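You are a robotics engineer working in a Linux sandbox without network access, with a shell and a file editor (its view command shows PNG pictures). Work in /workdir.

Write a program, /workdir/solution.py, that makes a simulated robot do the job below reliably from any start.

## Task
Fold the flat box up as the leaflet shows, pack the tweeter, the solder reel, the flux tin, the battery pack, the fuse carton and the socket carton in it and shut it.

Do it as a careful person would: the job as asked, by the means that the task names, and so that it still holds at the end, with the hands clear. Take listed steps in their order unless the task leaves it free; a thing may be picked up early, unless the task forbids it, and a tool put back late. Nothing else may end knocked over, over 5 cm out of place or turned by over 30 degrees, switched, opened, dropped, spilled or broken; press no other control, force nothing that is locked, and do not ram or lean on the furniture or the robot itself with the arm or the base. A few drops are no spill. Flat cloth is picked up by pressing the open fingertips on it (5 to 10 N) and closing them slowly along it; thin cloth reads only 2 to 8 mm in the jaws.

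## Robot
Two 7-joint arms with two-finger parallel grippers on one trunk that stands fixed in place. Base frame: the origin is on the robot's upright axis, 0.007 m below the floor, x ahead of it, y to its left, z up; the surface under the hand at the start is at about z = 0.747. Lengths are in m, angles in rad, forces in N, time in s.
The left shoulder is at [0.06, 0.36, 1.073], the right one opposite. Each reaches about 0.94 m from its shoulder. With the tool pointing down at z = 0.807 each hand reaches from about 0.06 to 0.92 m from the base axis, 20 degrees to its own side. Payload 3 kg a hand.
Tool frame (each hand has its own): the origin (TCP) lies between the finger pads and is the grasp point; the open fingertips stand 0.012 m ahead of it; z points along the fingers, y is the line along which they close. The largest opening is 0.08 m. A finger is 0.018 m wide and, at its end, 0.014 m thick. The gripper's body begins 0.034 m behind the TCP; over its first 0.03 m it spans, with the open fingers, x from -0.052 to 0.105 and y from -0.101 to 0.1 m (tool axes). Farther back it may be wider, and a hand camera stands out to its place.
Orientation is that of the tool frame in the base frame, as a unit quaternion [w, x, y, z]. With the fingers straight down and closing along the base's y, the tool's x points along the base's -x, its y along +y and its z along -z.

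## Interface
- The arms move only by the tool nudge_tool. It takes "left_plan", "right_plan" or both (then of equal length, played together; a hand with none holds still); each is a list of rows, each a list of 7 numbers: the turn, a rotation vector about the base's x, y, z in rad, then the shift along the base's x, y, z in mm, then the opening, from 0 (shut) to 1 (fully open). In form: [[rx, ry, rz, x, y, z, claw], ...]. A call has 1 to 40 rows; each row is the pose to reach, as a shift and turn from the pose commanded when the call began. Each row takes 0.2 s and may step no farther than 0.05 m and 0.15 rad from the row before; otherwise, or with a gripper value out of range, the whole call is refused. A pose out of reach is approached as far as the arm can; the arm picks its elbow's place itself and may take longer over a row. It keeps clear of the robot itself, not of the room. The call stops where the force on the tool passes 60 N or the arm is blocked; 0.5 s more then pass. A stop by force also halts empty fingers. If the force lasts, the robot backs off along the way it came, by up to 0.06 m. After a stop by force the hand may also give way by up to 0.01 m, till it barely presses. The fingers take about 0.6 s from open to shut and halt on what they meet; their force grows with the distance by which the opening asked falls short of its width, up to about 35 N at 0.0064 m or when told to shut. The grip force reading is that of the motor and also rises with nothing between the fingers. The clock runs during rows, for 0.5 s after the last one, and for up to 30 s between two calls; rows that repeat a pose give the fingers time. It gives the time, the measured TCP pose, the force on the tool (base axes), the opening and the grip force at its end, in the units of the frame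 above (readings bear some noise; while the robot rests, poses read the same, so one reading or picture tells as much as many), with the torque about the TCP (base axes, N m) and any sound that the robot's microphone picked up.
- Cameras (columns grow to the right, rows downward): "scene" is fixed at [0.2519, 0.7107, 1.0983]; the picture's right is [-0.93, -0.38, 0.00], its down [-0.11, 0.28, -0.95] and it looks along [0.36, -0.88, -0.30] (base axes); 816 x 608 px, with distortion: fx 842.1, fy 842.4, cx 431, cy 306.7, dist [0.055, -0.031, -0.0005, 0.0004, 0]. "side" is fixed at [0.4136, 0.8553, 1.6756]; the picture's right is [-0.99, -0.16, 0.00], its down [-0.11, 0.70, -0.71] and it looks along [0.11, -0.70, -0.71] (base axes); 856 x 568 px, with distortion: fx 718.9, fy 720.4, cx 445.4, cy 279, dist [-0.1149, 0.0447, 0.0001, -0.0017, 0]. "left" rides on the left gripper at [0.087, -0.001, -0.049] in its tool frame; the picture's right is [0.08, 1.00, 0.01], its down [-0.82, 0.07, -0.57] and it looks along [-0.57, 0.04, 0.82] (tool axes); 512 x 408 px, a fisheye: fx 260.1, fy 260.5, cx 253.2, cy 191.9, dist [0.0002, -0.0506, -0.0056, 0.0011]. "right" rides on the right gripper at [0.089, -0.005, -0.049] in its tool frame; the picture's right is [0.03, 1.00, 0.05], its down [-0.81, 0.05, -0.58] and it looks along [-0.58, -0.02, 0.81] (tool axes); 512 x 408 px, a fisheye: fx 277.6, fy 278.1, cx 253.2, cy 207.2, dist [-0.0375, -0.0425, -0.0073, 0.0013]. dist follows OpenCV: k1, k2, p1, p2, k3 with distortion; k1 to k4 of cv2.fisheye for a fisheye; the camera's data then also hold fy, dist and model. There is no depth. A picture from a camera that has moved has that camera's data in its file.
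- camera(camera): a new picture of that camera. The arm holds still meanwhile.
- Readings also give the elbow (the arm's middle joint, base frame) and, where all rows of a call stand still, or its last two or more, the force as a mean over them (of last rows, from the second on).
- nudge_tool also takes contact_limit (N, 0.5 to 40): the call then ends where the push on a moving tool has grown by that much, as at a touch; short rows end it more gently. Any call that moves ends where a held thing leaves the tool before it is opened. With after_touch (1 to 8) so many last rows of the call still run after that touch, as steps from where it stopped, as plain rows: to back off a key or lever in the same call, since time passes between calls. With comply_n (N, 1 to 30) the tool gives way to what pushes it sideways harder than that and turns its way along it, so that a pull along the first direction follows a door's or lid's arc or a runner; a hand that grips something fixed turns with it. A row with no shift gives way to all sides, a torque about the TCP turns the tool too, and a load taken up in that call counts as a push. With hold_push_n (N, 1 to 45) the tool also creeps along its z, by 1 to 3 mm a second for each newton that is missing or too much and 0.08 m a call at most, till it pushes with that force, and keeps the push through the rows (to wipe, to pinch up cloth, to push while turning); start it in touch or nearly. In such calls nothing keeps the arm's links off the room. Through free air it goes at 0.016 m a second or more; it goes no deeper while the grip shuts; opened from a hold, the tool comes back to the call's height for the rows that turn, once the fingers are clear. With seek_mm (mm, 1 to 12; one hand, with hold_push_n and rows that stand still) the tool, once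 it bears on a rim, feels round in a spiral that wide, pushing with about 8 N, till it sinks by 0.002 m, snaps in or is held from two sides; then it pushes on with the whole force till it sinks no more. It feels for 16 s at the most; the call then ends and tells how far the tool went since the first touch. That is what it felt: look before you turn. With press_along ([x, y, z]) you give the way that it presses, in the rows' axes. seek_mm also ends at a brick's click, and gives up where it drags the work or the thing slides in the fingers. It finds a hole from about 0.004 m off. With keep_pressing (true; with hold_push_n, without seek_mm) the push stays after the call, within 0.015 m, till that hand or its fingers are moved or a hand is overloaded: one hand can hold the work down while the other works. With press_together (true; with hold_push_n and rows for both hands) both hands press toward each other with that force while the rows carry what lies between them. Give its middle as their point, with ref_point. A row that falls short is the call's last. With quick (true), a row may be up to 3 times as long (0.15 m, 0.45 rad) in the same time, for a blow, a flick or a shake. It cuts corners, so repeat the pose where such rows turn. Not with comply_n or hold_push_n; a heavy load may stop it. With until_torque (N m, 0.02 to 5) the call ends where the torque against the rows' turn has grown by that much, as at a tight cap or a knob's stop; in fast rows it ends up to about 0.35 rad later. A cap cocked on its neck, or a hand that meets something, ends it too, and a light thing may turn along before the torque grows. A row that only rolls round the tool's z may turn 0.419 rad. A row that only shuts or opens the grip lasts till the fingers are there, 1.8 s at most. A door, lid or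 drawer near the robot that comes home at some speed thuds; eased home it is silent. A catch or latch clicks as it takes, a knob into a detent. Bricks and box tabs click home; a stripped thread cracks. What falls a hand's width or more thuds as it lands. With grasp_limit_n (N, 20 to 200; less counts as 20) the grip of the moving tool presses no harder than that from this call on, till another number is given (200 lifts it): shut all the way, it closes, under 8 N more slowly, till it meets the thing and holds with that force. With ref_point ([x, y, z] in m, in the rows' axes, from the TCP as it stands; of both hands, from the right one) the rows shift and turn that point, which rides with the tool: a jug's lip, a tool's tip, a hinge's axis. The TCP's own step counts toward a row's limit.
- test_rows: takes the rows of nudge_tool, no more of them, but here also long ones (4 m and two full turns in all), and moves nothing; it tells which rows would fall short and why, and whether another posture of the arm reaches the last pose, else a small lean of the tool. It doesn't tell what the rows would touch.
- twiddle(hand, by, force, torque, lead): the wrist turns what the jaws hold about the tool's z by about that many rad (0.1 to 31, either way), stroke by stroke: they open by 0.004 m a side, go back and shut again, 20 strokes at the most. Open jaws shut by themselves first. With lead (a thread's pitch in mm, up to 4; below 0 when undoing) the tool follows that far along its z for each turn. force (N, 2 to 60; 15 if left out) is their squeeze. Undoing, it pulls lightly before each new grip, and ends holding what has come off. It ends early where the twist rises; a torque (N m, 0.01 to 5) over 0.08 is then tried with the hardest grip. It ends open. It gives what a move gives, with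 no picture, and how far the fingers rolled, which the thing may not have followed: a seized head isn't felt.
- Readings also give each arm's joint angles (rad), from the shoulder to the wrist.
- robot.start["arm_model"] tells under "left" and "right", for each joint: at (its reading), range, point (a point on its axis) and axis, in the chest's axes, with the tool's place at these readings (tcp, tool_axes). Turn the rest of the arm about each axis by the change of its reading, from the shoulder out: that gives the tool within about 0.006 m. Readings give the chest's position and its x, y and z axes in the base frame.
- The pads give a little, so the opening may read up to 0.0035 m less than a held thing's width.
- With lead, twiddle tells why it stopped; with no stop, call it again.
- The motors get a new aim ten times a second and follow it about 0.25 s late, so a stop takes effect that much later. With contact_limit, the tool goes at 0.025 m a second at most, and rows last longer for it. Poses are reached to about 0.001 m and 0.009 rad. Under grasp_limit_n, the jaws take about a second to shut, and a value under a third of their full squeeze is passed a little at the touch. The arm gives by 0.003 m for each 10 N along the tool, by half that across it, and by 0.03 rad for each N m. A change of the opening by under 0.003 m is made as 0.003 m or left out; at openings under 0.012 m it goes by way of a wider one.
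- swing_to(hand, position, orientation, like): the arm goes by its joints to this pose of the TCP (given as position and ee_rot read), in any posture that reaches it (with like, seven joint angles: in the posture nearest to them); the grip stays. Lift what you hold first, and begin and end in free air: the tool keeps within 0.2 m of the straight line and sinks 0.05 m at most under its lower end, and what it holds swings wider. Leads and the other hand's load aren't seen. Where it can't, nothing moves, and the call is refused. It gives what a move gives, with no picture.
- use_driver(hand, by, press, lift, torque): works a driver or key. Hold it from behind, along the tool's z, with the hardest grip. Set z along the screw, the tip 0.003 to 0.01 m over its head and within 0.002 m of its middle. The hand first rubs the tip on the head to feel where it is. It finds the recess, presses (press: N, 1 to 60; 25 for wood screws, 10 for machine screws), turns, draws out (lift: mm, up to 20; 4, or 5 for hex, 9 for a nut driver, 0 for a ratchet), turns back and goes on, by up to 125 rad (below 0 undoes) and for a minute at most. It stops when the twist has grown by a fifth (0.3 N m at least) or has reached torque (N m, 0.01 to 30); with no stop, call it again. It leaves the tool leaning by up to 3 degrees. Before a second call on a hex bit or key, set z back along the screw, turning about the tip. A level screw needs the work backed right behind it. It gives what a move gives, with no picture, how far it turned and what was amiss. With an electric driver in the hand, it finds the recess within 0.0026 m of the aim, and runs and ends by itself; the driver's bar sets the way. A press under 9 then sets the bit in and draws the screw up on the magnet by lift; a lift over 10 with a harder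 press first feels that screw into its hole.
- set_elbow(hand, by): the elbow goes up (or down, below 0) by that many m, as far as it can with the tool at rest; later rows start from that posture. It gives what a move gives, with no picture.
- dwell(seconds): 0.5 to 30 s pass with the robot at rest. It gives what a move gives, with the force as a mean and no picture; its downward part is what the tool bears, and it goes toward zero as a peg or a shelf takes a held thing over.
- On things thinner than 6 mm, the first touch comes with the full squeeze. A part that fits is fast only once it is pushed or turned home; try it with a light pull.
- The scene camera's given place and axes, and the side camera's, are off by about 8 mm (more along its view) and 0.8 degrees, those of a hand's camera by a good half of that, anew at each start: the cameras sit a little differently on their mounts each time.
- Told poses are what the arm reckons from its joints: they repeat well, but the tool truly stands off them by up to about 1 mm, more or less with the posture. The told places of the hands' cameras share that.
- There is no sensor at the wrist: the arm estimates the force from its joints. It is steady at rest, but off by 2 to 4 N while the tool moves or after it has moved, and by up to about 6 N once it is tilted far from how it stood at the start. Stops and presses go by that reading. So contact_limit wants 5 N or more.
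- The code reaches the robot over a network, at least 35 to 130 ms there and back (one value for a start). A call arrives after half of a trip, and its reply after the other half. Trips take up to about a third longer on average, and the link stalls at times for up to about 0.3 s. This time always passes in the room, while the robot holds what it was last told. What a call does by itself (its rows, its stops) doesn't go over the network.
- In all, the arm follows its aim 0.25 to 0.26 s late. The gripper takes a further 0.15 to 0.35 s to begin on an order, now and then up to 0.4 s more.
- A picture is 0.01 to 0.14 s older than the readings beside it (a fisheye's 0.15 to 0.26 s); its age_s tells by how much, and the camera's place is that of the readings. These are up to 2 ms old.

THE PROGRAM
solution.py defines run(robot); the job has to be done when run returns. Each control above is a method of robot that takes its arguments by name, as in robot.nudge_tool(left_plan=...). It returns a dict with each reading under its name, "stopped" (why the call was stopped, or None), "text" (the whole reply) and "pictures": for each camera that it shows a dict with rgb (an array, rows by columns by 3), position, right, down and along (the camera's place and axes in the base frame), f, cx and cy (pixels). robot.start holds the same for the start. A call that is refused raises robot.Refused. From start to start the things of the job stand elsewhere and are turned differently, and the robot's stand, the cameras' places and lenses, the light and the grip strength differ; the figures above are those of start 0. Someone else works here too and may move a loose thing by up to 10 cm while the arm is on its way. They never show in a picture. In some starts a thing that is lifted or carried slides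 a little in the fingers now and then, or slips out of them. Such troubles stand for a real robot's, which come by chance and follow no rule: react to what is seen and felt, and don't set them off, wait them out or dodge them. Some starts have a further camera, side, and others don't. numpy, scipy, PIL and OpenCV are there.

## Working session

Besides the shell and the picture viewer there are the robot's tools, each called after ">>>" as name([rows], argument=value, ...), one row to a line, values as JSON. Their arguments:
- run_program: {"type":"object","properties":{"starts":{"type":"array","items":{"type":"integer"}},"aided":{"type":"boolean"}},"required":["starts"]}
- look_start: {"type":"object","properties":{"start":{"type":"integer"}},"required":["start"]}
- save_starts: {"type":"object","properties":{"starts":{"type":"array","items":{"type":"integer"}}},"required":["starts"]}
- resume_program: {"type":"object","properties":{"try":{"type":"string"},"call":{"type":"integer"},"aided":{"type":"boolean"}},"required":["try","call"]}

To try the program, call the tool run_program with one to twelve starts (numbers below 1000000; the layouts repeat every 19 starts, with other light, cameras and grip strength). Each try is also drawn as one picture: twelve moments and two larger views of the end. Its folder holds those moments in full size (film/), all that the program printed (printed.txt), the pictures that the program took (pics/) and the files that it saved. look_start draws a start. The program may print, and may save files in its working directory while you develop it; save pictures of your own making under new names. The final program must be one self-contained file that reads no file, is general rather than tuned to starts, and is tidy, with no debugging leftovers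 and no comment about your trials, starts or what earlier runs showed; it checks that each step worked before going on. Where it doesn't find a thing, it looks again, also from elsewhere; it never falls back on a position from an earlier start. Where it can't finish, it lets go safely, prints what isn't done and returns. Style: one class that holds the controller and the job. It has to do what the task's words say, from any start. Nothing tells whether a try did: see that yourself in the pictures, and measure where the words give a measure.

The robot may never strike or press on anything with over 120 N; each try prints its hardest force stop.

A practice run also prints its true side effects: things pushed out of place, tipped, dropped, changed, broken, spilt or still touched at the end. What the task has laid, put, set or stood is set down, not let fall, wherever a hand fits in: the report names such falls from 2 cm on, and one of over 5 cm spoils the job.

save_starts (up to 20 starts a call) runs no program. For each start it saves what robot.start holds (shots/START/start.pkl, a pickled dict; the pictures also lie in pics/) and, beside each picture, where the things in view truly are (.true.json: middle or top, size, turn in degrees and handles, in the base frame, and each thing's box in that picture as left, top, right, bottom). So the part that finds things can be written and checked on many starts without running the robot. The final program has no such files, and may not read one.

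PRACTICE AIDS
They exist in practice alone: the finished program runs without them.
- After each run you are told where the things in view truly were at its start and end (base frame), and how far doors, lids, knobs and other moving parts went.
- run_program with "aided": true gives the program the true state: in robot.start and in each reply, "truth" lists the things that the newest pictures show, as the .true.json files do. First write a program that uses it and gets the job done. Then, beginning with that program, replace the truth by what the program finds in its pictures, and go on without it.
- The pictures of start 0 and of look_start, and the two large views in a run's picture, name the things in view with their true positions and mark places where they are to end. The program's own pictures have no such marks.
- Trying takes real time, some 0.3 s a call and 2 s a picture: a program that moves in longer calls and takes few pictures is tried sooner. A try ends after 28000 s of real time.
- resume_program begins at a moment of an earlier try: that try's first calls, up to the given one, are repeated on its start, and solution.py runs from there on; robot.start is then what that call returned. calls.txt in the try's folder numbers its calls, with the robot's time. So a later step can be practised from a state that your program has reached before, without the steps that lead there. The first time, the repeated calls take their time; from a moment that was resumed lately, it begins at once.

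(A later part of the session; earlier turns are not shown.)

>>> run_program(starts=[12,17,0,1,3,4], aided=true)

```text
start 12: the program ran to its end; ended at 1917 s after 1061 calls; force stops 6, the hardest at 100 N; side effects: none; picture: runs/092_start12/film.png
truly, at the start (base frame, m): flat box middle [0.527, -0.051, 0.741], turned 174.0 degrees; tweeter middle [0.691, -0.343, 0.75], turned 4.0 degrees; flat box inside top [0.526, -0.052, 0.742], turned 174.0 degrees; solder reel middle [0.399, -0.42, 0.749], turned -60.0 degrees; flux tin middle [0.443, 0.271, 0.749], turned -109.0 degrees; battery pack middle [0.52, -0.442, 0.748], turned -2.0 degrees; fuse carton middle [0.712, 0.135, 0.748], turned 166.0 degrees; socket carton middle [0.501, 0.164, 0.749], turned -160.0 degrees; flat box left lid wing middle [0.613, -0.267, 0.741], turned to 0.0 degrees (shut 90.0, open 0.0); flat box lid flap middle [0.495, -0.347, 0.741], turned to 0.0 degrees (shut 90.0, open 0.0); flat box lid middle [0.505, -0.253, 0.741], turned to 0.0 degrees (shut 90.0, open 0.0); flat box right front ear middle [0.42, 0.068, 0.741], turned to -0.0 degrees (shut 90.0, open 0.0); flat box wall top middle [0.54, 0.079, 0.741], turned to -0.0 degrees (shut 90.0, open 0.0); flat box front wall middle [0.538, 0.053, 0.741], turned to -0.0 degrees (shut 90.0, open 0.0); flat box inner wall middle [0.543, 0.104, 0.741], turned to 0.0 degrees (shut 90.0, open 0.0); flat box left back ear middle [0.634, -0.166, 0.741], turned to 0.0 degrees (shut 90.0, open 0.0)
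truly, at the end (base frame, m): flat box middle [0.54, 0.081, 0.741], turned -172.0 degrees; tweeter middle [0.543, 0.038, 0.753], turned 12.0 degrees; flat box inside top [0.54, 0.079, 0.742], turned -172.0 degrees; solder reel middle [0.591, 0.049, 0.752], turned -77.0 degrees; flux tin middle [0.495, 0.032, 0.752], turned -61.0 degrees; battery pack middle [0.534, 0.101, 0.751], turned 8.0 degrees; fuse carton middle [0.477, 0.094, 0.751], turned -173.0 degrees; socket carton middle [0.594, 0.111, 0.752], turned -173.0 degrees; flat box wall top middle [0.529, 0.159, 0.786], turned to 79.9 degrees (shut 90.0, open 0.0); flat box lid flap middle [0.53, 0.151, 0.765], turned to 93.5 degrees (shut 90.0, open 0.0); flat box inner wall middle [0.53, 0.155, 0.765], turned to 99.0 degrees (shut 90.0, open 0.0); flat box front wall middle [0.529, 0.162, 0.763], turned to 89.4 degrees (shut 90.0, open 0.0); flat box lid middle [0.54, 0.077, 0.785], turned to 90.2 degrees (shut 90.0, open 0.0); flat box right front ear middle [0.462, 0.15, 0.764], turned to 89.6 degrees (shut 90.0, open 0.0); flat box left front ear middle [0.597, 0.168, 0.764], turned to 89.6 degrees (shut 90.0, open 0.0); flat box right lid wing middle [0.448, 0.067, 0.767], turned to 87.5 degrees (shut 90.0, open 0.0)
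truly, parts that move: flat box left lid wing turns from 90 (shut) to 0 (open) degrees: 0 at the start, 0 to 102.9 on the way, 87.5 at the end; flat box lid flap turns from 90 (shut) to 0 (open) degrees: 0 at the start, 0 to 159.1 on the way, 93.5 at the end; flat box lid turns from 90 (shut) to 0 (open) degrees: 0 at the start, -0.3 to 90.2 on the way, 90.2 at the end; flat box right front ear turns from 90 (shut) to 0 (open) degrees: -0 at the start, -16.8 to 139 on the way, 89.6 at the end; flat box wall top turns from 90 (shut) to 0 (open) degrees: -0 at the start, -0 to 98.4 on the way, 79.9 at the end; flat box front wall turns from 90 (shut) to 0 (open) degrees: -0 at the start, -0 to 92.3 on the way, 89.4 at the end; flat box inner wall turns from 90 (shut) to 0 (open) degrees: 0 at the start, 0 to 109.2 on the way, 99 at the end; flat box left back ear turns from 90 (shut) to 0 (open) degrees: 0 at the start, -16.2 to 158.9 on the way, 91.4 at the end
[ 327.  -680.   739.4  180. ] [439.   30.  739.4 180. ]
Setback in moving the flux tin aside: the flux tin was missed
Setback in locking the front wall: stopped in row 1 (left hand): the force on the tool passed its limit at 64 N (the readings are from after the stop); the commanded pose is now the measured one
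Carrying the flux tin: stopped in row 6 (left hand): the force on the tool passed its limit at 80 N (the readings are from after the stop); the commanded pose is now the measured one
Carrying the flux tin: stopped in row 6 (left hand): the force on the tool changed by as much as was asked; the commanded pose now lies on the row's line, as far along as the tool got
Carrying the flux tin: stopped in row 6 (left hand): the force on the tool passed its limit at 99 N (the readings are from after the stop); the commanded pose is now the measured one
Carrying the flux tin: stopped in row 6 (left hand): the force on the tool passed its limit at 100 N (the readings are from after the stop); the commanded pose is now the measured one
Carrying the flux tin: stopped in row 1 (left hand): the force on the tool passed its limit at 77 N (the readings are from after the stop); the commanded pose is now the measured one
Setback in locking the front wall: stopped in row 4 (left hand): the force on the tool passed its limit at 69 N (the readings are from after the stop); the commanded pose is now the measured one

start 17: the program ran to its end; ended at 1974 s after 1047 calls; force stops 0; side effects: none; picture: runs/092_start17/film.png
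truly, at the start (base frame, m): flat box middle [0.537, 0.028, 0.733], turned -178.0 degrees; tweeter middle [0.383, -0.386, 0.742], turned 95.0 degrees; flat box inside top [0.537, 0.026, 0.734], turned -178.0 degrees; solder reel middle [0.482, 0.296, 0.741], turned 94.0 degrees; flux tin middle [0.77, 0.231, 0.74], turned 97.0 degrees; battery pack middle [0.617, -0.356, 0.739], turned -167.0 degrees; fuse carton middle [0.397, -0.219, 0.741], turned 92.0 degrees; socket carton middle [0.686, 0.33, 0.742], turned 131.0 degrees; flat box lid flap middle [0.545, -0.27, 0.733], turned to 0.0 degrees (shut 90.0, open 0.0); flat box left lid wing middle [0.652, -0.175, 0.733], turned to 0.0 degrees (shut 90.0, open 0.0); flat box lid middle [0.543, -0.175, 0.733], turned to 0.0 degrees (shut 90.0, open 0.0); flat box right lid wing middle [0.434, -0.181, 0.733], turned to 0.0 degrees (shut 90.0, open 0.0); flat box inner wall middle [0.533, 0.184, 0.733], turned to 0.0 degrees (shut 90.0, open 0.0); flat box left front ear middle [0.653, 0.138, 0.733], turned to -0.0 degrees (shut 90.0, open 0.0); flat box wall top middle [0.534, 0.158, 0.733], turned to -0.0 degrees (shut 90.0, open 0.0); flat box left back ear middle [0.659, -0.072, 0.733], turned to 0.0 degrees (shut 90.0, open 0.0)
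truly, at the end (base frame, m): flat box middle [0.549, 0.063, 0.733], turned -169.0 degrees; tweeter middle [0.557, 0.02, 0.745], turned 107.0 degrees; flat box inside top [0.549, 0.061, 0.734], turned -169.0 degrees; solder reel middle [0.605, 0.033, 0.744], turned 81.0 degrees; flux tin middle [0.508, 0.009, 0.743], turned -166.0 degrees; battery pack middle [0.542, 0.081, 0.742], turned -168.0 degrees; fuse carton middle [0.484, 0.069, 0.744], turned 12.0 degrees; socket carton middle [0.603, 0.094, 0.745], turned -169.0 degrees; flat box wall top middle [0.533, 0.14, 0.778], turned to 80.4 degrees (shut 90.0, open 0.0); flat box inner wall middle [0.534, 0.136, 0.757], turned to 98.6 degrees (shut 90.0, open 0.0); flat box lid flap middle [0.535, 0.132, 0.757], turned to 94.2 degrees (shut 90.0, open 0.0); flat box front wall middle [0.533, 0.143, 0.755], turned to 89.4 degrees (shut 90.0, open 0.0); flat box lid middle [0.55, 0.058, 0.776], turned to 90.2 degrees (shut 90.0, open 0.0); flat box left front ear middle [0.6, 0.153, 0.756], turned to 89.6 degrees (shut 90.0, open 0.0); flat box right front ear middle [0.467, 0.126, 0.756], turned to 89.6 degrees (shut 90.0, open 0.0); flat box left lid wing middle [0.64, 0.079, 0.759], turned to 87.5 degrees (shut 90.0, open 0.0)
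truly, parts that move: flat box lid flap turns from 90 (shut) to 0 (open) degrees: 0 at the start, 0 to 160.1 on the way, 94.2 at the end; flat box left lid wing turns from 90 (shut) to 0 (open) degrees: 0 at the start, 0 to 103.8 on the way, 87.5 at the end; flat box lid turns from 90 (shut) to 0 (open) degrees: 0 at the start, 0 to 90.2 on the way, 90.2 at the end; flat box right lid wing turns from 90 (shut) to 0 (open) degrees: 0 at the start, 0 to 116 on the way, 86.6 at the end; flat box inner wall turns from 90 (shut) to 0 (open) degrees: 0 at the start, 0 to 109.1 on the way, 98.6 at the end; flat box left front ear turns from 90 (shut) to 0 (open) degrees: -0 at the start, -15.6 to 138.8 on the way, 89.6 at the end; flat box wall top turns from 90 (shut) to 0 (open) degrees: -0 at the start, -0 to 97.9 on the way, 80.4 at the end; flat box left back ear turns from 90 (shut) to 0 (open) degrees: 0 at the start, -15.9 to 157.9 on the way, 90.9 at the end
[ 306.6 -581.   731.3  176. ] [461.3  30.  731.3 176. ]
Setback in moving the fuse carton aside: the carton was missed
Setback in moving the fuse carton aside: stopped in row 3 (right hand): the held thing left the tool; the commanded pose is now the measured one
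Setback in packing the fuse carton: stopped in row 3 (right hand): the held thing left the tool; the commanded pose is now the measured one
Setback in packing the fuse carton: stopped in row 4 (right hand): the held thing left the tool; the commanded pose is now the measured one
Setback in packing the socket carton: stopped in row 5 (left hand): the held thing left the tool; the commanded pose is now the measured one

start 0: the program ran to its end; ended at 1249 s after 715 calls; force stops 0; side effects: none; picture: runs/092_start0/film.png
truly, at the start (base frame, m): flat box middle [0.524, 0.015, 0.748], turned 165.0 degrees; tweeter middle [0.661, -0.309, 0.758], turned 138.0 degrees; flat box inside top [0.524, 0.013, 0.75], turned 165.0 degrees; solder reel middle [0.635, 0.259, 0.757], turned -100.0 degrees; flux tin middle [0.458, 0.216, 0.756], turned -141.0 degrees; battery pack middle [0.785, 0.122, 0.755], turned -19.0 degrees; fuse carton middle [0.508, -0.397, 0.755], turned 33.0 degrees; socket carton middle [0.581, -0.432, 0.757], turned 171.0 degrees; flat box lid flap middle [0.447, -0.273, 0.748], turned to 0.0 degrees (shut 90.0, open 0.0); flat box left lid wing middle [0.577, -0.213, 0.748], turned to 0.0 degrees (shut 90.0, open 0.0); flat box lid middle [0.472, -0.182, 0.748], turned to -0.0 degrees (shut 90.0, open 0.0); flat box back wall middle [0.497, -0.086, 0.748], turned to -0.0 degrees (shut 90.0, open 0.0); flat box left back ear middle [0.612, -0.116, 0.748], turned to 0.0 degrees (shut 90.0, open 0.0); flat box right lid wing middle [0.366, -0.156, 0.748], turned to 0.0 degrees (shut 90.0, open 0.0); flat box right back ear middle [0.383, -0.055, 0.748], turned to 0.0 degrees (shut 90.0, open 0.0); flat box inner wall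 middle [0.565, 0.165, 0.748], turned to 0.0 degrees (shut 90.0, open 0.0)
truly, at the end (base frame, m): flat box middle [0.516, 0.042, 0.748], turned 171.0 degrees; tweeter middle [0.509, 0.001, 0.761], turned 129.0 degrees; flat box inside top [0.515, 0.041, 0.75], turned 171.0 degrees; solder reel middle [0.557, -0.003, 0.76], turned -134.0 degrees; flux tin middle [0.46, 0.011, 0.759], turned -99.0 degrees; battery pack middle [0.518, 0.064, 0.758], turned -9.0 degrees; fuse carton middle [0.458, 0.074, 0.758], turned -9.0 degrees; socket carton middle [0.574, 0.056, 0.76], turned 171.0 degrees; flat box wall top middle [0.528, 0.12, 0.794], turned to 80.1 degrees (shut 90.0, open 0.0); flat box right side middle [0.42, 0.057, 0.771], turned to 88.8 degrees (shut 90.0, open 0.0); flat box right front ear middle [0.46, 0.13, 0.771], turned to 89.6 degrees (shut 90.0, open 0.0); flat box inner wall middle [0.527, 0.116, 0.772], turned to 98.8 degrees (shut 90.0, open 0.0); flat box front wall middle [0.528, 0.123, 0.771], turned to 89.4 degrees (shut 90.0, open 0.0); flat box right back ear middle [0.433, -0.023, 0.771], turned to 92.2 degrees (shut 90.0, open 0.0); flat box left front ear middle [0.595, 0.109, 0.771], turned to 89.6 degrees (shut 90.0, open 0.0); flat box left side middle [0.611, 0.027, 0.771], turned to 88.7 degrees (shut 90.0, open 0.0)
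truly, parts that move: flat box lid flap turns from 90 (shut) to 0 (open) degrees: 0 at the start, 0 to 160.6 on the way, 94.6 at the end; flat box left lid wing turns from 90 (shut) to 0 (open) degrees: 0 at the start, 0 to 112.4 on the way, 58.8 at the end; flat box lid turns from 90 (shut) to 0 (open) degrees: -0 at the start, -0.3 to 9.8 on the way, 4 at the end; flat box back wall turns from 90 (shut) to 0 (open) degrees: -0 at the start, -0.2 to 5.8 on the way, 5.8 at the end; flat box left back ear turns from 90 (shut) to 0 (open) degrees: 0 at the start, -16.5 to 156.5 on the way, 90.5 at the end; flat box right lid wing turns from 90 (shut) to 0 (open) degrees: 0 at the start, 0 to 100 on the way, 52.4 at the end; flat box right back ear turns from 90 (shut) to 0 (open) degrees: 0 at the start, -21.8 to 159.3 on the way, 92.2 at the end; flat box inner wall turns from 90 (shut) to 0 (open) degrees: 0 at the start, 0 to 109.1 on the way, 98.8 at the end
[ 357.4 -620.   746.8  178. ] [492.1  30.  746.8 178. ]
packing the parts

start 1: the program ran to its end; ended at 1710 s after 877 calls; force stops 0; side effects: none; picture: runs/092_start1/film.png
truly, at the start (base frame, m): flat box middle [0.558, 0.194, 0.75], turned 145.0 degrees; tweeter middle [0.531, -0.247, 0.758], turned -88.0 degrees; flat box inside top [0.557, 0.193, 0.751], turned 145.0 degrees; solder reel middle [0.562, 0.428, 0.758], turned -79.0 degrees; flux tin middle [0.453, -0.296, 0.757], turned -30.0 degrees; battery pack middle [0.378, 0.327, 0.756], turned 62.0 degrees; fuse carton middle [0.639, 0.432, 0.758], turned -68.0 degrees; socket carton middle [0.649, -0.369, 0.758], turned 143.0 degrees; flat box right side middle [0.46, 0.262, 0.75], turned to 0.0 degrees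 (shut 90.0, open 0.0); flat box right front ear middle [0.521, 0.35, 0.75], turned to -0.0 degrees (shut 90.0, open 0.0); flat box front wall middle [0.617, 0.28, 0.75], turned to -0.0 degrees (shut 90.0, open 0.0); flat box left lid wing middle [0.53, -0.037, 0.75], turned to 0.0 degrees (shut 90.0, open 0.0); flat box right back ear middle [0.401, 0.177, 0.75], turned to 0.0 degrees (shut 90.0, open 0.0); flat box wall top middle [0.632, 0.301, 0.75], turned to -0.0 degrees (shut 90.0, open 0.0); flat box lid flap middle [0.388, -0.051, 0.75], turned to 0.0 degrees (shut 90.0, open 0.0); flat box inner wall middle [0.646, 0.322, 0.75], turned to 0.0 degrees (shut 90.0, open 0.0)
truly, at the end (base frame, m): flat box middle [0.563, 0.054, 0.75], turned -166.0 degrees; flat box inside top [0.563, 0.053, 0.751], turned -166.0 degrees; flux tin middle [0.525, 0.0, 0.76], turned -66.0 degrees; battery pack middle [0.556, 0.074, 0.759], turned 15.0 degrees; fuse carton middle [0.499, 0.059, 0.761], turned -165.0 degrees; socket carton middle [0.615, 0.09, 0.761], turned -165.0 degrees; flat box wall top middle [0.543, 0.13, 0.795], turned to 81.3 degrees (shut 90.0, open 0.0); flat box front wall middle [0.543, 0.134, 0.772], turned to 89.4 degrees (shut 90.0, open 0.0); flat box inner wall middle [0.544, 0.127, 0.774], turned to 97.6 degrees (shut 90.0, open 0.0); flat box lid flap middle [0.546, 0.122, 0.774], turned to 94.2 degrees (shut 90.0, open 0.0); flat box right front ear middle [0.477, 0.113, 0.773], turned to 89.6 degrees (shut 90.0, open 0.0); flat box lid middle [0.564, 0.05, 0.793], turned to 90.4 degrees (shut 90.0, open 0.0); flat box left front ear middle [0.61, 0.147, 0.773], turned to 89.6 degrees (shut 90.0, open 0.0); flat box right lid wing middle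 [0.474, 0.03, 0.776], turned to 87.5 degrees (shut 90.0, open 0.0); flat box right side middle [0.469, 0.03, 0.772], turned to 89.2 degrees (shut 90.0, open 0.0); flat box left lid wing middle [0.653, 0.076, 0.776], turned to 87.5 degrees (shut 90.0, open 0.0)
truly, parts that move: flat box right side turns from 90 (shut) to 0 (open) degrees: 0 at the start, 0 to 145.1 on the way, 89.2 at the end; flat box right front ear turns from 90 (shut) to 0 (open) degrees: -0 at the start, -20 to 138.8 on the way, 89.6 at the end; flat box front wall turns from 90 (shut) to 0 (open) degrees: -0 at the start, -0 to 92 on the way, 89.4 at the end; flat box left lid wing turns from 90 (shut) to 0 (open) degrees: 0 at the start, 0 to 105.6 on the way, 87.5 at the end; flat box right back ear turns from 90 (shut) to 0 (open) degrees: 0 at the start, -20.4 to 158.1 on the way, 91.4 at the end; flat box wall top turns from 90 (shut) to 0 (open) degrees: -0 at the start, -0 to 98.1 on the way, 81.3 at the end; flat box lid flap turns from 90 (shut) to 0 (open) degrees: 0 at the start, 0 to 160 on the way, 94.2 at the end; flat box inner wall turns from 90 (shut) to 0 (open) degrees: 0 at the start, 0 to 109 on the way, 97.6 at the end
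[ 415.5 -493.9  748.7  186. ] [472.4  30.  748.7 186. ]

start 3: the program ran to its end; ended at 1296 s after 723 calls; force stops 0; side effects: none; picture: runs/092_start3/film.png
truly, at the start (base frame, m): flat box middle [0.514, 0.082, 0.746], turned 175.0 degrees; tweeter middle [0.592, 0.393, 0.756], turned -35.0 degrees; flat box inside top [0.514, 0.08, 0.748], turned 175.0 degrees; solder reel middle [0.49, 0.442, 0.755], turned 116.0 degrees; flux tin middle [0.684, -0.208, 0.753], turned 71.0 degrees; battery pack middle [0.442, 0.356, 0.753], turned 163.0 degrees; fuse carton middle [0.537, -0.282, 0.754], turned 49.0 degrees; socket carton middle [0.517, -0.361, 0.755], turned 120.0 degrees; flat box left lid wing middle [0.605, -0.133, 0.746], turned to 0.0 degrees (shut 90.0, open 0.0); flat box lid flap middle [0.488, -0.215, 0.746], turned to 0.0 degrees (shut 90.0, open 0.0); flat box lid middle [0.496, -0.121, 0.746], turned to 0.0 degrees (shut 90.0, open 0.0); flat box inner wall middle [0.528, 0.237, 0.746], turned to 0.0 degrees (shut 90.0, open 0.0); flat box right front ear middle [0.405, 0.199, 0.746], turned to -0.0 degrees (shut 90.0, open 0.0); flat box wall top middle [0.526, 0.211, 0.746], turned to -0.0 degrees (shut 90.0, open 0.0); flat box left back ear middle [0.624, -0.032, 0.746], turned to 0.0 degrees (shut 90.0, open 0.0); flat box front wall middle [0.524, 0.186, 0.746], turned to -0.0 degrees (shut 90.0, open 0.0)
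truly, at the end (base frame, m): flat box middle [0.447, 0.028, 0.746], turned -177.0 degrees; tweeter middle [0.592, 0.393, 0.756], turned -35.0 degrees; flat box inside top [0.447, 0.026, 0.748], turned -177.0 degrees; solder reel middle [0.49, 0.442, 0.755], turned 116.0 degrees; flux tin middle [0.663, -0.283, 0.753], turned 68.0 degrees; battery pack middle [0.442, 0.356, 0.753], turned 163.0 degrees; fuse carton middle [0.593, -0.339, 0.754], turned 2.0 degrees; socket carton middle [0.52, -0.365, 0.755], turned 120.0 degrees; flat box lid flap middle [0.463, -0.268, 0.774], turned to 1.3 degrees (shut 90.0, open 0.0); flat box lid middle [0.458, -0.174, 0.761], turned to 3.6 degrees (shut 90.0, open 0.0); flat box back wall middle [0.452, -0.076, 0.748], turned to 4.5 degrees (shut 90.0, open 0.0); flat box left back ear middle [0.522, -0.046, 0.769], turned to 91.4 degrees (shut 90.0, open 0.0); flat box left lid wing middle [0.56, -0.17, 0.775], turned to 52.8 degrees (shut 90.0, open 0.0); flat box right back ear middle [0.38, -0.054, 0.769], turned to 91.5 degrees (shut 90.0, open 0.0); flat box right lid wing middle [0.355, -0.181, 0.774], turned to 47.9 degrees (shut 90.0, open 0.0); flat box left side middle [0.543, 0.033, 0.769], turned to 88.8 degrees (shut 90.0, open 0.0)
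truly, parts that move: flat box left lid wing turns from 90 (shut) to 0 (open) degrees: 0 at the start, 0 to 100.8 on the way, 52.8 at the end; flat box lid flap turns from 90 (shut) to 0 (open) degrees: 0 at the start, 0 to 2.2 on the way, 1.3 at the end; flat box lid turns from 90 (shut) to 0 (open) degrees: 0 at the start, -0.1 to 8.2 on the way, 3.6 at the end; flat box inner wall turns from 90 (shut) to 0 (open) degrees: 0 at the start, 0 to 110.5 on the way, 98.4 at the end; flat box right front ear turns from 90 (shut) to 0 (open) degrees: -0 at the start, -10.9 to 140.1 on the way, 89.6 at the end; flat box wall top turns from 90 (shut) to 0 (open) degrees: -0 at the start, -0 to 98.3 on the way, 80.6 at the end; flat box left back ear turns from 90 (shut) to 0 (open) degrees: 0 at the start, -16.3 to 158.2 on the way, 91.4 at the end; flat box front wall turns from 90 (shut) to 0 (open) degrees: -0 at the start, -0 to 91.8 on the way, 89.4 at the end
[ 372.2 -529.1  744.9  184. ] [445.1  30.  744.9 184. ]
Setback in folding the flap: stopped in row 5 (right hand): the force on the tool changed by as much as was asked; the commanded pose now lies on the row's line, as far along as the tool got
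Setback in folding the flap: stopped in row 5 (right hand): the force on the tool changed by as much as was asked; the commanded pose now lies on the row's line, as far along as the tool got
Setback in folding the flap: stopped in row 5 (right hand): the force on the tool changed by as much as was asked; the commanded pose now lies on the row's line, as far along as the tool got
Setback in folding the flap: stopped in row 5 (right hand): the force on the tool changed by as much as was asked; the commanded pose now lies on the row's line, as far along as the tool got
Setback in folding the flap: stopped in row 5 (right hand): the force on the tool changed by as much as was asked; the commanded pose now lies on the row's line, as far along as the tool got
Setback in folding the flap: stopped in row 5 (right hand): the force on the tool changed by as much as was asked; the commanded pose now lies on the row's line, as far along as the tool got
Setback in folding the flap: stopped in row 5 (right hand): the force on the tool changed by as much as was asked; the commanded pose now lies on the row's line, as far along as the tool got
folding the flap

start 4: the program ran to its end; ended at 1500 s after 792 calls; force stops 0; side effects: none; picture: runs/092_start4/film.png
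truly, at the start (base frame, m): flat box middle [0.599, 0.006, 0.748], turned 143.0 degrees; tweeter middle [0.516, -0.364, 0.757], turned -143.0 degrees; flat box inside top [0.598, 0.005, 0.75], turned 143.0 degrees; solder reel middle [0.691, -0.284, 0.757], turned -146.0 degrees; flux tin middle [0.511, 0.28, 0.755], turned 34.0 degrees; battery pack middle [0.456, 0.167, 0.755], turned 127.0 degrees; fuse carton middle [0.423, -0.327, 0.756], turned 179.0 degrees; socket carton middle [0.8, 0.255, 0.757], turned 89.0 degrees; flat box right front ear middle [0.569, 0.164, 0.748], turned to -0.0 degrees (shut 90.0, open 0.0); flat box inner wall middle [0.693, 0.13, 0.748], turned to 0.0 degrees (shut 90.0, open 0.0); flat box wall top middle [0.678, 0.11, 0.748], turned to -0.0 degrees (shut 90.0, open 0.0); flat box front wall middle [0.662, 0.089, 0.748], turned to -0.0 degrees (shut 90.0, open 0.0); flat box right side middle [0.504, 0.079, 0.748], turned to 0.0 degrees (shut 90.0, open 0.0); green jack plug middle [0.566, 0.457, 0.754], turned 176.0 degrees; flat box left lid wing middle [0.561, -0.224, 0.748], turned to 0.0 degrees (shut 90.0, open 0.0); yellow jack plug middle [0.464, 0.454, 0.754], turned -162.0 degrees
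truly, at the end (base frame, m): flat box middle [0.56, 0.033, 0.748], turned -179.0 degrees; tweeter middle [0.56, -0.01, 0.76], turned -146.0 degrees; flat box inside top [0.56, 0.032, 0.75], turned -179.0 degrees; solder reel middle [0.608, -0.004, 0.76], turned 169.0 degrees; flux tin middle [0.511, -0.009, 0.758], turned 83.0 degrees; battery pack middle [0.56, 0.055, 0.758], turned -179.0 degrees; fuse carton middle [0.499, 0.053, 0.759], turned -178.0 degrees; socket carton middle [0.622, 0.056, 0.76], turned -180.0 degrees; flat box wall top middle [0.559, 0.112, 0.794], turned to 74.0 degrees (shut 90.0, open 0.0); flat box inner wall middle [0.559, 0.108, 0.773], turned to 104.8 degrees (shut 90.0, open 0.0); flat box front wall middle [0.559, 0.115, 0.771], turned to 89.6 degrees (shut 90.0, open 0.0); flat box lid flap middle [0.559, 0.103, 0.772], turned to 94.6 degrees (shut 90.0, open 0.0); flat box right front ear middle [0.491, 0.111, 0.771], turned to 89.6 degrees (shut 90.0, open 0.0); flat box left front ear middle [0.627, 0.113, 0.771], turned to 89.6 degrees (shut 90.0, open 0.0); flat box lid middle [0.56, 0.029, 0.792], turned to 90.5 degrees (shut 90.0, open 0.0); flat box right lid wing middle [0.467, 0.03, 0.775], turned to 87.5 degrees (shut 90.0, open 0.0)
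truly, parts that move: flat box right front ear turns from 90 (shut) to 0 (open) degrees: -0 at the start, -24.1 to 140.6 on the way, 89.6 at the end; flat box inner wall turns from 90 (shut) to 0 (open) degrees: 0 at the start, 0 to 122.8 on the way, 104.8 at the end; flat box wall top turns from 90 (shut) to 0 (open) degrees: -0 at the start, -0 to 79.8 on the way, 74 at the end; flat box front wall turns from 90 (shut) to 0 (open) degrees: -0 at the start, -0 to 91.8 on the way, 89.6 at the end; flat box right side turns from 90 (shut) to 0 (open) degrees: 0 at the start, 0 to 146.5 on the way, 88.7 at the end; flat box left lid wing turns from 90 (shut) to 0 (open) degrees: 0 at the start, 0 to 108.3 on the way, 87.5 at the end; flat box lid flap turns from 90 (shut) to 0 (open) degrees: 0 at the start, 0 to 160.7 on the way, 94.6 at the end; flat box lid turns from 90 (shut) to 0 (open) degrees: 0 at the start, -0.6 to 90.5 on the way, 90.5 at the end
[ 301.8 -588.1  746.9  174. ] [478.7  30.  746.9 174. ]
```

```bash
cd /workdir/dev; cat L; ./S 092_start4 | cut -c1-1200; grep -n "fold_front" ../runs/092_start4/log.txt | cut -c1-150 | cut -d: -f2-; ./S 092_start12 | cut -c1-1800
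```

```text
#!/bin/bash
awk -v a=$2 -v b=$3 '$1>=a&&$1<=b' /workdir/runs/$1/log.txt | grep -v "tuck_elbow\|lower:\|look_from" | cut -d' ' -f1,3- | sed 's/\[ /[/g; s/ g80//g' | cut -c1-150
== 092_start4
25 #0 1.00 |160 #1 1.00 |180 #2 1.00 s+=46/45|208 #3 1.00 s-=48/47|218 #4 0.96 fe+=-9/0 s+=84/82 be-=-4/0 be+=-9/0 s-=83/81 fe-=-4/0|231 #5 0.00 fe+=81/82 s+=82/82|248 #6 0.00 s-=80/81 fe-=80/80| ! 271 fold_front (left: the held thing left the tool; the commanded pose is now the | ! 273 fold_front (left: the held thing left the tool; the commanded pose is now the | ! 285 fold_front (left: the held thing left the tool; the commanded pose is now the | ! 302 fold_front (left: the held thing left the tool; the commanded pose is now the | ! 305 fold_front heard: click, click|312 #7 0.98 fe+=90/82 in=99/90 to=80/91 fr=90/86 s+=89/87 s-=89/88 fe-=90/90|326 #8 0.00 be+=91/88|346 #9 0.00 be-=92/88|371 #10 0.98 in=102/90 to=77/91 li=12/13 ba=34/35|387 #11 0.99 li=4/4 ba=2/3|412 #12 0.99 w+=52/52|438 #13 1.00 w-=57/56|464 #14 0.99 fl=95/94 ba=6/3|745 #15 0.00 |761 #16 0.97 |792 #17 0.94 in=105/90 to=74/91 w-=88/90 li=90/92 w+=88/90 ba=90/87|
266 486s fold_front:691 l[ -1 -93 45] f[ 2 -13 17] g79 r[-1 60 5] f[ 1 5 20] g80 b[-0 2 1] y0 fe+=98 in=50 to=39 fr=92 fe-=102
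267 490s fold_front:692 l[ -1 -91 43] f[ 1 -8 13] g80 r[ 1 200 101] f[ 0 -0 -0] g80 b[-0 2 1] y0 to=43 s-=82
268 491s fold_front:694 l[ -1 -66 35] f[-1 1 6] g35 b[-0 2 1] y0 fe+=94 in=70 to=51 s+=85 s-=85 fe-=94
269 493s fold_front:694 l[ -1 -65 23] f[1 1 7] g35 b[-0 2 1] y0 fe+=93 in=89 to=48 fe-=93
270 495s fold_front:694 l[ -0 -69 13] f[-1 2 3] g31 b[ 0 -0 1] y0 fe+=90 in=100 fr=89 fe-=90
271 496s fold_front:694 l[ -0 -71 10] f[-0 -0 1] g23 b[-0 2 1] y0 in=110 to=50 s+=87 s-=87
272 497s fold_front:694 l[ -0 -72 9] f[1 1 4] g26 b[ 0 -1 1] y0 to=47
273 499s fold_front:694 l[ -0 -75 10] f[ 1 -1 2] g17 b[-2 -0 2] y0 t1 in=119
274 499s fold_front:694 l[ -0 -75 11] f[ 0 -1 3] g17 b[-2 -0 3] y0 t1
275 501s fold_front:698 l[ -0 -78 13] f[-1 0 0] g9 b[-1 1 6] y0 t2 in=123 to=56 fr=91
276 504s fold_front:699 l[ -0 -78 13] f[-0 0 -0] g10 b[-2 -0 2] y0 to=55
277 506s fold_front:702 l[ -2 -79 10] f[ 1 -3 8] g9 b[-4 0 1] y1 to=57
278 507s fold_front:702 l[ -2 -79 9] f[ 3 -4 17] g10 b[-4 0 3] y1 t1 in=119 to=59
279 508s fold_front:702 l[ -2 -79 9] f[ 4 -6 24] g10 b[-4 0 3] y2 t1 in=114 to=66
280 510s fold_front:702 l[ -3 -77 8] f[ 3 -3 25] g11 b[-5 1 1] y2 in=108 to=69 s+=88 s-=88
281 511s fold_front:702 l[ -3 -77 8] f[ 8 -4 32] g11 b[-5 1 1] y2
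282 512s fold_front:702 l[ -3 -77 8] f[10 -5 37] g11 b[-5 1 1] y2
283 513s fold_front:702 l[ -3 -77 8] f[12 -6 43] g11 b[-5 1 1] y2
284 514s fold_front:702 l[ -3 -77 8] f[14 -6 48] g11 b[-5 1 1] y2
285 516s fold_front:703 l[ -0 -79 13] f[ 0 -1 -0] g10 b[ 0 -0 6] y0 t2 in=111
286 517s fold_front:703 l[ -0 -79 13] f[ 0 -1 -1] g10 b[ 0 -1 2] y0 t1 in=117 to=60
287 519s fold_front:698 l[ -0 -79 13] f[ 0 -1 -0] g9 b[ 0 -0 3] y0
288 521s fold_front:699 l[ 0 -78 13] f[ 0 0 -1] g10 b[ 0 -0 1] y0
289 523s fold_front:702 l[ -1 -78 9] f[4 1 5] g14 b[ 0 -0 1] y0 in=112 to=63
290 524s fold_front:702 l[ -1 -78 9] f[ 5 -0 15] g9 b[-1 1 1] y1 in=116 to=64
291 525s fold_front:702 l[ -2 -77 8] f[ 5 0 21] g12 b[-1 1 1] y1 in=108 to=69
292 526s fold_front:702 l[ -2 -77 8] f[ 7 -1 27] g12 b[-1 1 1] y1
293 527s fold_front:702 l[ -2 -77 8] f[ 9 -2 31] g12 b[-1 1 1] y1
294 527s fold_front:702 l[ -2 -77 8] f[ 8 -5 38] g11 b[-1 1 1] y1
295 528s fold_front:702 l[ -2 -77 8] f[11 -5 44] g10 b[-1 1 1] y1
296 529s fold_front:702 l[ -2 -77 8] f[17 -7 47] g10 b[-1 1 1] y1 in=109
297 531s fold_front:703 l[ -0 -78 13] f[-1 -1 -1] g9 b[1 0 6] y0 t2
298 533s fold_front:698 l[ -0 -78 13] f[-1 -2 -0] g9 b[1 0 6] y0 t2
299 535s fold_front:699 l[ -0 -78 13] f[-2 -2 -1] g9 b[1 0 5] y0 in=116 to=64
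300 537s fold_front:702 l[ -0 -78 9] f[ 3 -3 6] g9 b[1 1 1] y0 in=114 to=66
301 538s fold_front:702 l[ -1 -77 8] f[ 8 -3 17] g11 b[1 1 1] y0 in=108 to=69
302 539s fold_front:702 l[ -1 -77 8] f[ 2 -1 0] g9 b[2 1 1] y0 in=110
303 541s fold_front:702 l[ -2 -78 8] f[ 6 2 19] g9 b[1 1 2] y0
304 542s fold_front:702 l[ -2 -77 7] f[ 7 -1 25] g11 b[1 1 1] y0 in=101 to=78
305 543s fold_front:702 l[ -2 -77 7] f[ 9 -2 29] g11 b[1 1 1] y0 in=99 to=80
306 545s fold_front:703 l[ -0 -79 12] f[ 0 0 -0] g10 b[ 2 -1 4] y0 t1
307 547s fold_front:704 l[ -0 -78 38] f[ 1 -1 -0] g80 b[ 2 -1 1] y0
== 092_start12
26 #0 1.00 |322 #1 1.00 |342 #2 1.00 s+=45/46|370 #3 1.00 s-=49/48|381 #4 0.98 fe+=-3/0 be-=-3/0 be+=-4/0 s-=83/81 s+=83/82|394 #5 0.00 fe+=80/82|413 #6 0.00 fe-=80/80| ! 445 fold_front (left: 64 N | ! 463 carry (left: 80 N | ! 467 lower (left: touch| ! 481 carry (left: 99 N | ! 499 carry (left: 100 N | ! 500 carry (left: 77 N | ! 535 fold_front (left: 69 N | ! 555 fold_front (left: the held thing left the tool; the commanded pose is now the | ! 561 fold_front heard: click, click|568 #7 0.96 fe+=90/86 to=80/70 fr=89/82 in=98/87 fe-=90/90 s-=89/87 s+=89/88|583 #8 0.00 be+=90/88|605 #9 0.00 be-=92/90|631 #10 0.89 li=8/9 ba=36/36|651 #11 0.94 li=3/3 ba=2/3|678 #12 0.90 w+=54/55|705 #13 0.91 w-=54/53|732 #14 0.95 fl=94/98 ba=5/3|1009 #15 0.00 |1029 #16 0.89 |1061 #17 0.95 w-=88/90 li=90/95 w+=88/90 ba=90/87|
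```

```bash
cd /workdir/dev; ./L 092_start4 262 265; echo; ./L 092_start12 436 446; echo; ./L 092_start12 456 468;  for s in 0 1 3 17; do grep -m2 "fold_front" ../runs/092_start$s/log.txt | sed 's/ r\[.*b\[/ b[/' | cut -c1-150; done; ./R 092_start4/248:7:8:1
```

```text
262 raise_edge:602 l[-0 -200 2] f[-0 -11 0] g21 r[-1 60 5] f[3 5 21] b[-0 1 1] y0
263 raise_edge:604 l[4 -199 2] f[-0 -9 -1] g22 r[-1 60 5] f[3 5 21] b[-0 2 1] y0 to=2 fr=4
264 raise_edge:604 l[5 -199 2] f[3 -5 2] g22 r[-1 61 5] f[2 6 21] b[-0 2 1] y0 in=3 to=4 fr=5
265 raise_edge:609 l[0 -134 80] f[1 -1 -0] g22 r[-1 61 5] f[2 5 20] b[-0 2 1] y0 fe+=84 in=8 to=8 fr=65 fe-=83

436 fold_front:694 l[-1 -73 14] f[2 2 9] g22 b[-2 -1 2] y-0 fe+=90 to=91 fr=89 in=69 fe-=90
437 fold_front:698 l[-1 -76 15] f[1 2 5] g17 b[-1 -2 3] y-0 to=77 in=89
438 fold_front:699 l[-1 -76 15] f[1 2 5] g17 b[-1 -2 2] y-0 in=91
439 fold_front:702 l[-1 -76 14] f[7 0 18] g16 b[-1 -2 2] y-0 to=75
440 fold_front:702 l[-1 -76 14] f[11 -2 29] g16 b[-1 -2 2] y-0 in=93
441 fold_front:702 l[-2 -76 14] f[12 -5 39] g16 b[-2 -2 2] y-0
442 fold_front:702 l[-2 -76 14] f[14 -7 44] g16 b[-2 -2 2] y-0
443 fold_front:702 l[-2 -76 14] f[16 -8 50] g16 b[-2 -2 2] y-0
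444 fold_front:702 l[-2 -76 14] f[17 -9 56] g16 b[-2 -1 2] y-0 in=95
445 fold_front:702 l[-3 -75 14] f[1 1 0] g13 b[-3 1 2] y-0 to=71 in=102 s-=88 s+=88
446 rise:240 l[-2 -77 109] f[1 2 -1] g24 r[-0 200 110] f[-1 0 -0] b[-3 -10 75] y1 t15 in=84 ba=-23

458 hover:228 l[3 -227 95] f[1 1 1] g66 b[0 3 2] y-0
461 take:426 l[4 -227 6] f[2 2 0] g41 b[0 3 2] y-0
462 carry:462 l[4 -227 40] f[0 2 -1] g41 b[0 3 2] y-0
463 carry:463 l[-87 -234 33] f[4 2 2] g41 b[0 3 2] y-0
464 carry:462 l[-86 -235 33] f[1 1 -1] g41 b[0 3 2] y-0
465 carry:463 l[5 -228 39] f[0 1 -1] g41 b[0 3 2] y-0
468 carry:472 l[4 -228 31] f[2 2 0] g53 b[0 3 2] y-0
171 308s fold_front:691 l[ -2 -93 45] f[ 4 -14 21] g78 b[-2 2 1] y-0 in=29 to=53 fr=92 fe+=105 fe-=105
172 311s fold_front:692 l[ -2 -91 44] f[-1 -9 14] g79 b[-2 2 1] y-0 in=32 to=56 s-=83 s+=83
213 396s fold_front:691 l[ -1 -92 45] f[ 2 -14 20] g79 b[-2 3 1] y0 fe+=104 fr=92 to=57 in=26 fe-=104
214 400s fold_front:692 l[ -2 -89 43] f[ 0 -6 15] g80 b[-2 5 1] y0 s+=84 to=60 in=29 s-=84
414 755s fold_front:691 l[ -2 -90 45] f[ 3 -9 16] g80 b[-2 5 1] y0 in=23 fe+=105 to=60 fr=92 fe-=103
415 758s fold_front:692 l[ -2 -89 43] f[ 2 -5 10] g80 b[-2 7 1] y0 to=67 s-=85 s+=85
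393 731s fold_front:691 l[ -2 -91 45] f[ 1 -10 16] g79 b[-1 2 2] y0 in=29 fe-=104 to=57 fr=92 fe+=105
394 734s fold_front:692 l[ -1 -89 43] f[ 0 -5 12] g80 b[-1 4 2] y0 in=31 to=60 s-=84 s+=84
```

>>> resume_program(try="092_start4", call=248, aided=true)

```text
start 4: the program ran to its end; ended at 545 s after 80 calls; force stops 0; side effects: none; picture: runs/093_start4/film.png
truly, at the start (base frame, m): flat box middle [0.599, 0.006, 0.748], turned 143.0 degrees; tweeter middle [0.516, -0.364, 0.757], turned -143.0 degrees; flat box inside top [0.598, 0.005, 0.75], turned 143.0 degrees; solder reel middle [0.691, -0.284, 0.757], turned -146.0 degrees; flux tin middle [0.511, 0.28, 0.755], turned 34.0 degrees; battery pack middle [0.456, 0.167, 0.755], turned 127.0 degrees; fuse carton middle [0.423, -0.327, 0.756], turned 179.0 degrees; socket carton middle [0.8, 0.255, 0.757], turned 89.0 degrees; flat box right front ear middle [0.569, 0.164, 0.748], turned to -0.0 degrees (shut 90.0, open 0.0); flat box inner wall middle [0.693, 0.13, 0.748], turned to 0.0 degrees (shut 90.0, open 0.0); flat box wall top middle [0.678, 0.11, 0.748], turned to -0.0 degrees (shut 90.0, open 0.0); flat box front wall middle [0.662, 0.089, 0.748], turned to -0.0 degrees (shut 90.0, open 0.0); flat box right side middle [0.504, 0.079, 0.748], turned to 0.0 degrees (shut 90.0, open 0.0); green jack plug middle [0.566, 0.457, 0.754], turned 176.0 degrees; flat box left lid wing middle [0.561, -0.224, 0.748], turned to 0.0 degrees (shut 90.0, open 0.0); yellow jack plug middle [0.464, 0.454, 0.754], turned -162.0 degrees
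truly, at the end (base frame, m): flat box middle [0.483, 0.029, 0.748], turned 170.0 degrees; tweeter middle [0.508, -0.38, 0.757], turned -145.0 degrees; flat box inside top [0.483, 0.027, 0.75], turned 170.0 degrees; solder reel middle [0.691, -0.284, 0.757], turned -146.0 degrees; flux tin middle [0.51, 0.308, 0.755], turned 38.0 degrees; battery pack middle [0.596, 0.292, 0.755], turned 174.0 degrees; fuse carton middle [0.42, -0.388, 0.756], turned 176.0 degrees; socket carton middle [0.8, 0.255, 0.757], turned 89.0 degrees; flat box wall top middle [0.497, 0.106, 0.793], turned to 88.8 degrees (shut 90.0, open 0.0); flat box front wall middle [0.498, 0.109, 0.771], turned to 89.3 degrees (shut 90.0, open 0.0); flat box inner wall middle [0.496, 0.102, 0.771], turned to 90.2 degrees (shut 90.0, open 0.0); flat box left front ear middle [0.564, 0.094, 0.771], turned to 89.6 degrees (shut 90.0, open 0.0); flat box right front ear middle [0.43, 0.118, 0.771], turned to 89.6 degrees (shut 90.0, open 0.0); flat box lid middle [0.447, -0.171, 0.748], turned to 0.1 degrees (shut 90.0, open 0.0); flat box left lid wing middle [0.554, -0.194, 0.748], turned to 0.5 degrees (shut 90.0, open 0.0); flat box lid flap middle [0.43, -0.264, 0.748], turned to 0.0 degrees (shut 90.0, open 0.0)
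truly, parts that move: flat box right front ear turns from 90 (shut) to 0 (open) degrees: -0 at the start, -24.1 to 140.6 on the way, 89.6 at the end; flat box inner wall turns from 90 (shut) to 0 (open) degrees: 0 at the start, 0 to 105.3 on the way, 90.2 at the end; flat box wall top turns from 90 (shut) to 0 (open) degrees: -0 at the start, -0 to 97.1 on the way, 88.8 at the end; flat box front wall turns from 90 (shut) to 0 (open) degrees: -0 at the start, -0 to 93.5 on the way, 89.3 at the end; flat box right side turns from 90 (shut) to 0 (open) degrees: 0 at the start, 0 to 146.5 on the way, 89.2 at the end; flat box left lid wing turns from 90 (shut) to 0 (open) degrees: 0 at the start, 0 to 0.5 on the way, 0.5 at the end; flat box lid flap turns from 90 (shut) to 0 (open) degrees: 0 at the start, 0 to 0 on the way, 0 at the end; flat box lid turns from 90 (shut) to 0 (open) degrees: 0 at the start, 0 to 0.1 on the way, 0.1 at the end
```

```bash
cd /workdir/dev; cat ../runs/093_start4/rep.txt | cut -c1-100; ./L 093_start4 286 327 | sed 's/ r\[.*b\[/ b[/; s/fold_front://'; ./L 092_start12 428 435 | sed 's/ r\[.*b\[/ b[/; s/fold_front://'
```

```text
  ! 319 fold_front ['heard: click, click', 'stopped in row 1 (left hand): the held thing left the to
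328 545s #7 0.98 b[1. 2. 1.] y0 fe+=90/87 in=90/90 to=89/91 fr=89/87 s+=89/87 s-=89/87 fe-=90/90
286 raise_edge:609 l[0 -147 74] f[1 -1 -1] g22 b[-0 2 1] y0 fr=56
287 raise_edge:609 l[-0 -135 80] f[1 -1 -0] g22 b[-0 2 1] y0 fe+=84 fr=64 fe-=83
288 691 l[-0 -133 87] f[-1 -1 3] b[-0 2 1] y0 fe+=89 in=6 to=7 fr=86 fe-=88
289 691 l[0 -117 84] f[-1 -3 0] b[-0 2 1] y0 fe+=107 in=9 to=12 fr=93 fe-=104
290 691 l[-0 -105 77] f[-1 -2 7] b[-0 2 1] y0 fe+=110 in=13 to=27 fe-=106
291 691 l[-0 -103 65] f[-2 2 7] b[-0 2 1] y0 fe+=101 to=41 fe-=101
292 691 l[-0 -98 53] f[-2 1 8] b[-0 2 1] y0 fe+=102 in=15 to=55 fe-=104
293 691 l[-0 -96 46] f[4 -5 15] b[-0 2 1] y0 in=24
294 691 l[-1 -95 45] f[4 -16 17] g79 b[-0 2 1] y0 in=27 to=57
295 692 l[-1 -92 44] f[3 -9 14] b[-0 4 1] y0
296 692 l[-1 -91 43] f[2 -7 11] b[-0 4 1] y0 fe+=104 to=61 s+=84 s-=84
297 694 l[-1 -67 36] f[-2 -0 7] g35 b[-1 5 1] y0 fe+=94 in=31 to=88 fr=91 s+=89 s-=89 fe-=94
298 694 l[-1 -66 22] f[-0 2 5] g35 b[-1 5 1] y0 fe+=91 in=46 to=94 fr=89 fe-=91
299 694 l[0 -68 12] f[-0 3 4] g30 b[-0 3 1] y0 in=55 to=97
300 694 l[0 -70 11] f[-0 3 8] g25 b[-0 2 1] y0 in=62
301 694 l[-0 -74 11] f[1 2 5] g21 b[-0 -1 1] y0 in=79 to=83 fr=90
302 698 l[-0 -76 14] f[0 -1 5] g16 b[-0 -2 3] y0 t1 in=95 to=73
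303 698 l[-0 -77 14] f[0 -1 5] g15 b[-0 -2 3] y0 t1
304 698 l[-0 -77 14] f[0 -1 5] g15 b[-0 -2 3] y0 t1 in=97
305 698 l[-0 -77 14] f[0 -1 4] g15 b[-0 -1 3] y0 t1
306 698 l[-0 -77 14] f[0 -2 4] g14 b[-0 -1 3] y0 t1 in=99 to=72
307 698 l[-0 -77 14] f[0 -2 4] g14 b[-0 -1 3] y0 t1
308 699 l[-0 -77 14] f[0 -2 4] g14 b[-0 -1 3] y0 t1
309 699 l[-0 -77 14] f[1 -2 4] g14 b[-0 -1 3] y0 t1 in=101
310 699 l[-0 -77 13] f[1 -2 4] g14 b[-0 -1 3] y0 t1
311 699 l[-0 -77 13] f[1 -2 4] g14 b[-0 -1 3] y0 t1
312 699 l[-0 -78 13] f[1 -2 4] g13 b[-0 -1 3] y0 t1 in=103 to=70
313 699 l[-0 -78 13] f[1 -2 4] g13 b[-0 -1 3] y0 t1
314 702 l[-0 -78 11] f[5 -4 14] g13 b[-0 -1 1] y0
315 702 l[-0 -78 11] f[9 -5 24] g12 b[-0 -1 1] y0
316 702 l[-1 -78 11] f[12 -6 32] g12 b[-0 -1 1] y0 in=105
317 702 l[-1 -78 11] f[14 -7 38] g12 b[-0 -1 1] y0
318 702 l[-1 -78 11] f[15 -6 42] g12 b[-0 -1 1] y0
319 702 l[-2 -79 7] f[1 -2 3] g14 b[-1 -0 1] y0 in=98 to=81
320 702 l[-4 -78 6] f[8 -4 32] g11 b[-2 -1 1] y0 in=90 to=90
321 703 l[-1 -78 13] f[1 -1 1] g9 b[0 -0 7] y0 t1
322 704 l[-1 -78 13] f[1 -0 1] b[0 -0 1] y0
323 704 l[-0 -79 38] f[0 -1 0] b[0 -0 1] y0
324 rise:240 l[-1 -78 110] f[-0 -1 0] b[0 -0 1] y0
428 raise_edge:604 l[5 -197 2] f[4 -8 1] g21 b[-0 3 2] y1 to=3 fr=5 in=3
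429 raise_edge:609 l[0 -134 80] f[0 -3 -0] g22 b[-0 3 2] y1 fe+=83 to=9 fr=64 in=8 fe-=83
430 691 l[-1 -93 45] f[7 -18 18] g78 b[-1 3 2] y1 fe+=104 to=54 fr=92 in=28 fe-=104
431 692 l[-2 -88 44] f[3 -4 12] b[-2 9 2] y-0 to=58 s-=83
432 694 l[-2 -66 37] f[1 -3 9] g35 b[-1 10 2] y-0 fe+=94 to=94 fr=91 in=25 fe-=94 s-=90 s+=90
433 694 l[-1 -65 24] f[2 -0 9] g35 b[-1 10 2] y-0 to=98 in=44
434 694 l[-1 -66 14] f[0 3 5] g32 b[-1 8 2] y-0 fe+=92 in=56 fe-=92
435 694 l[-1 -69 13] f[3 7 11] g25 b[-1 2 2] y1
```

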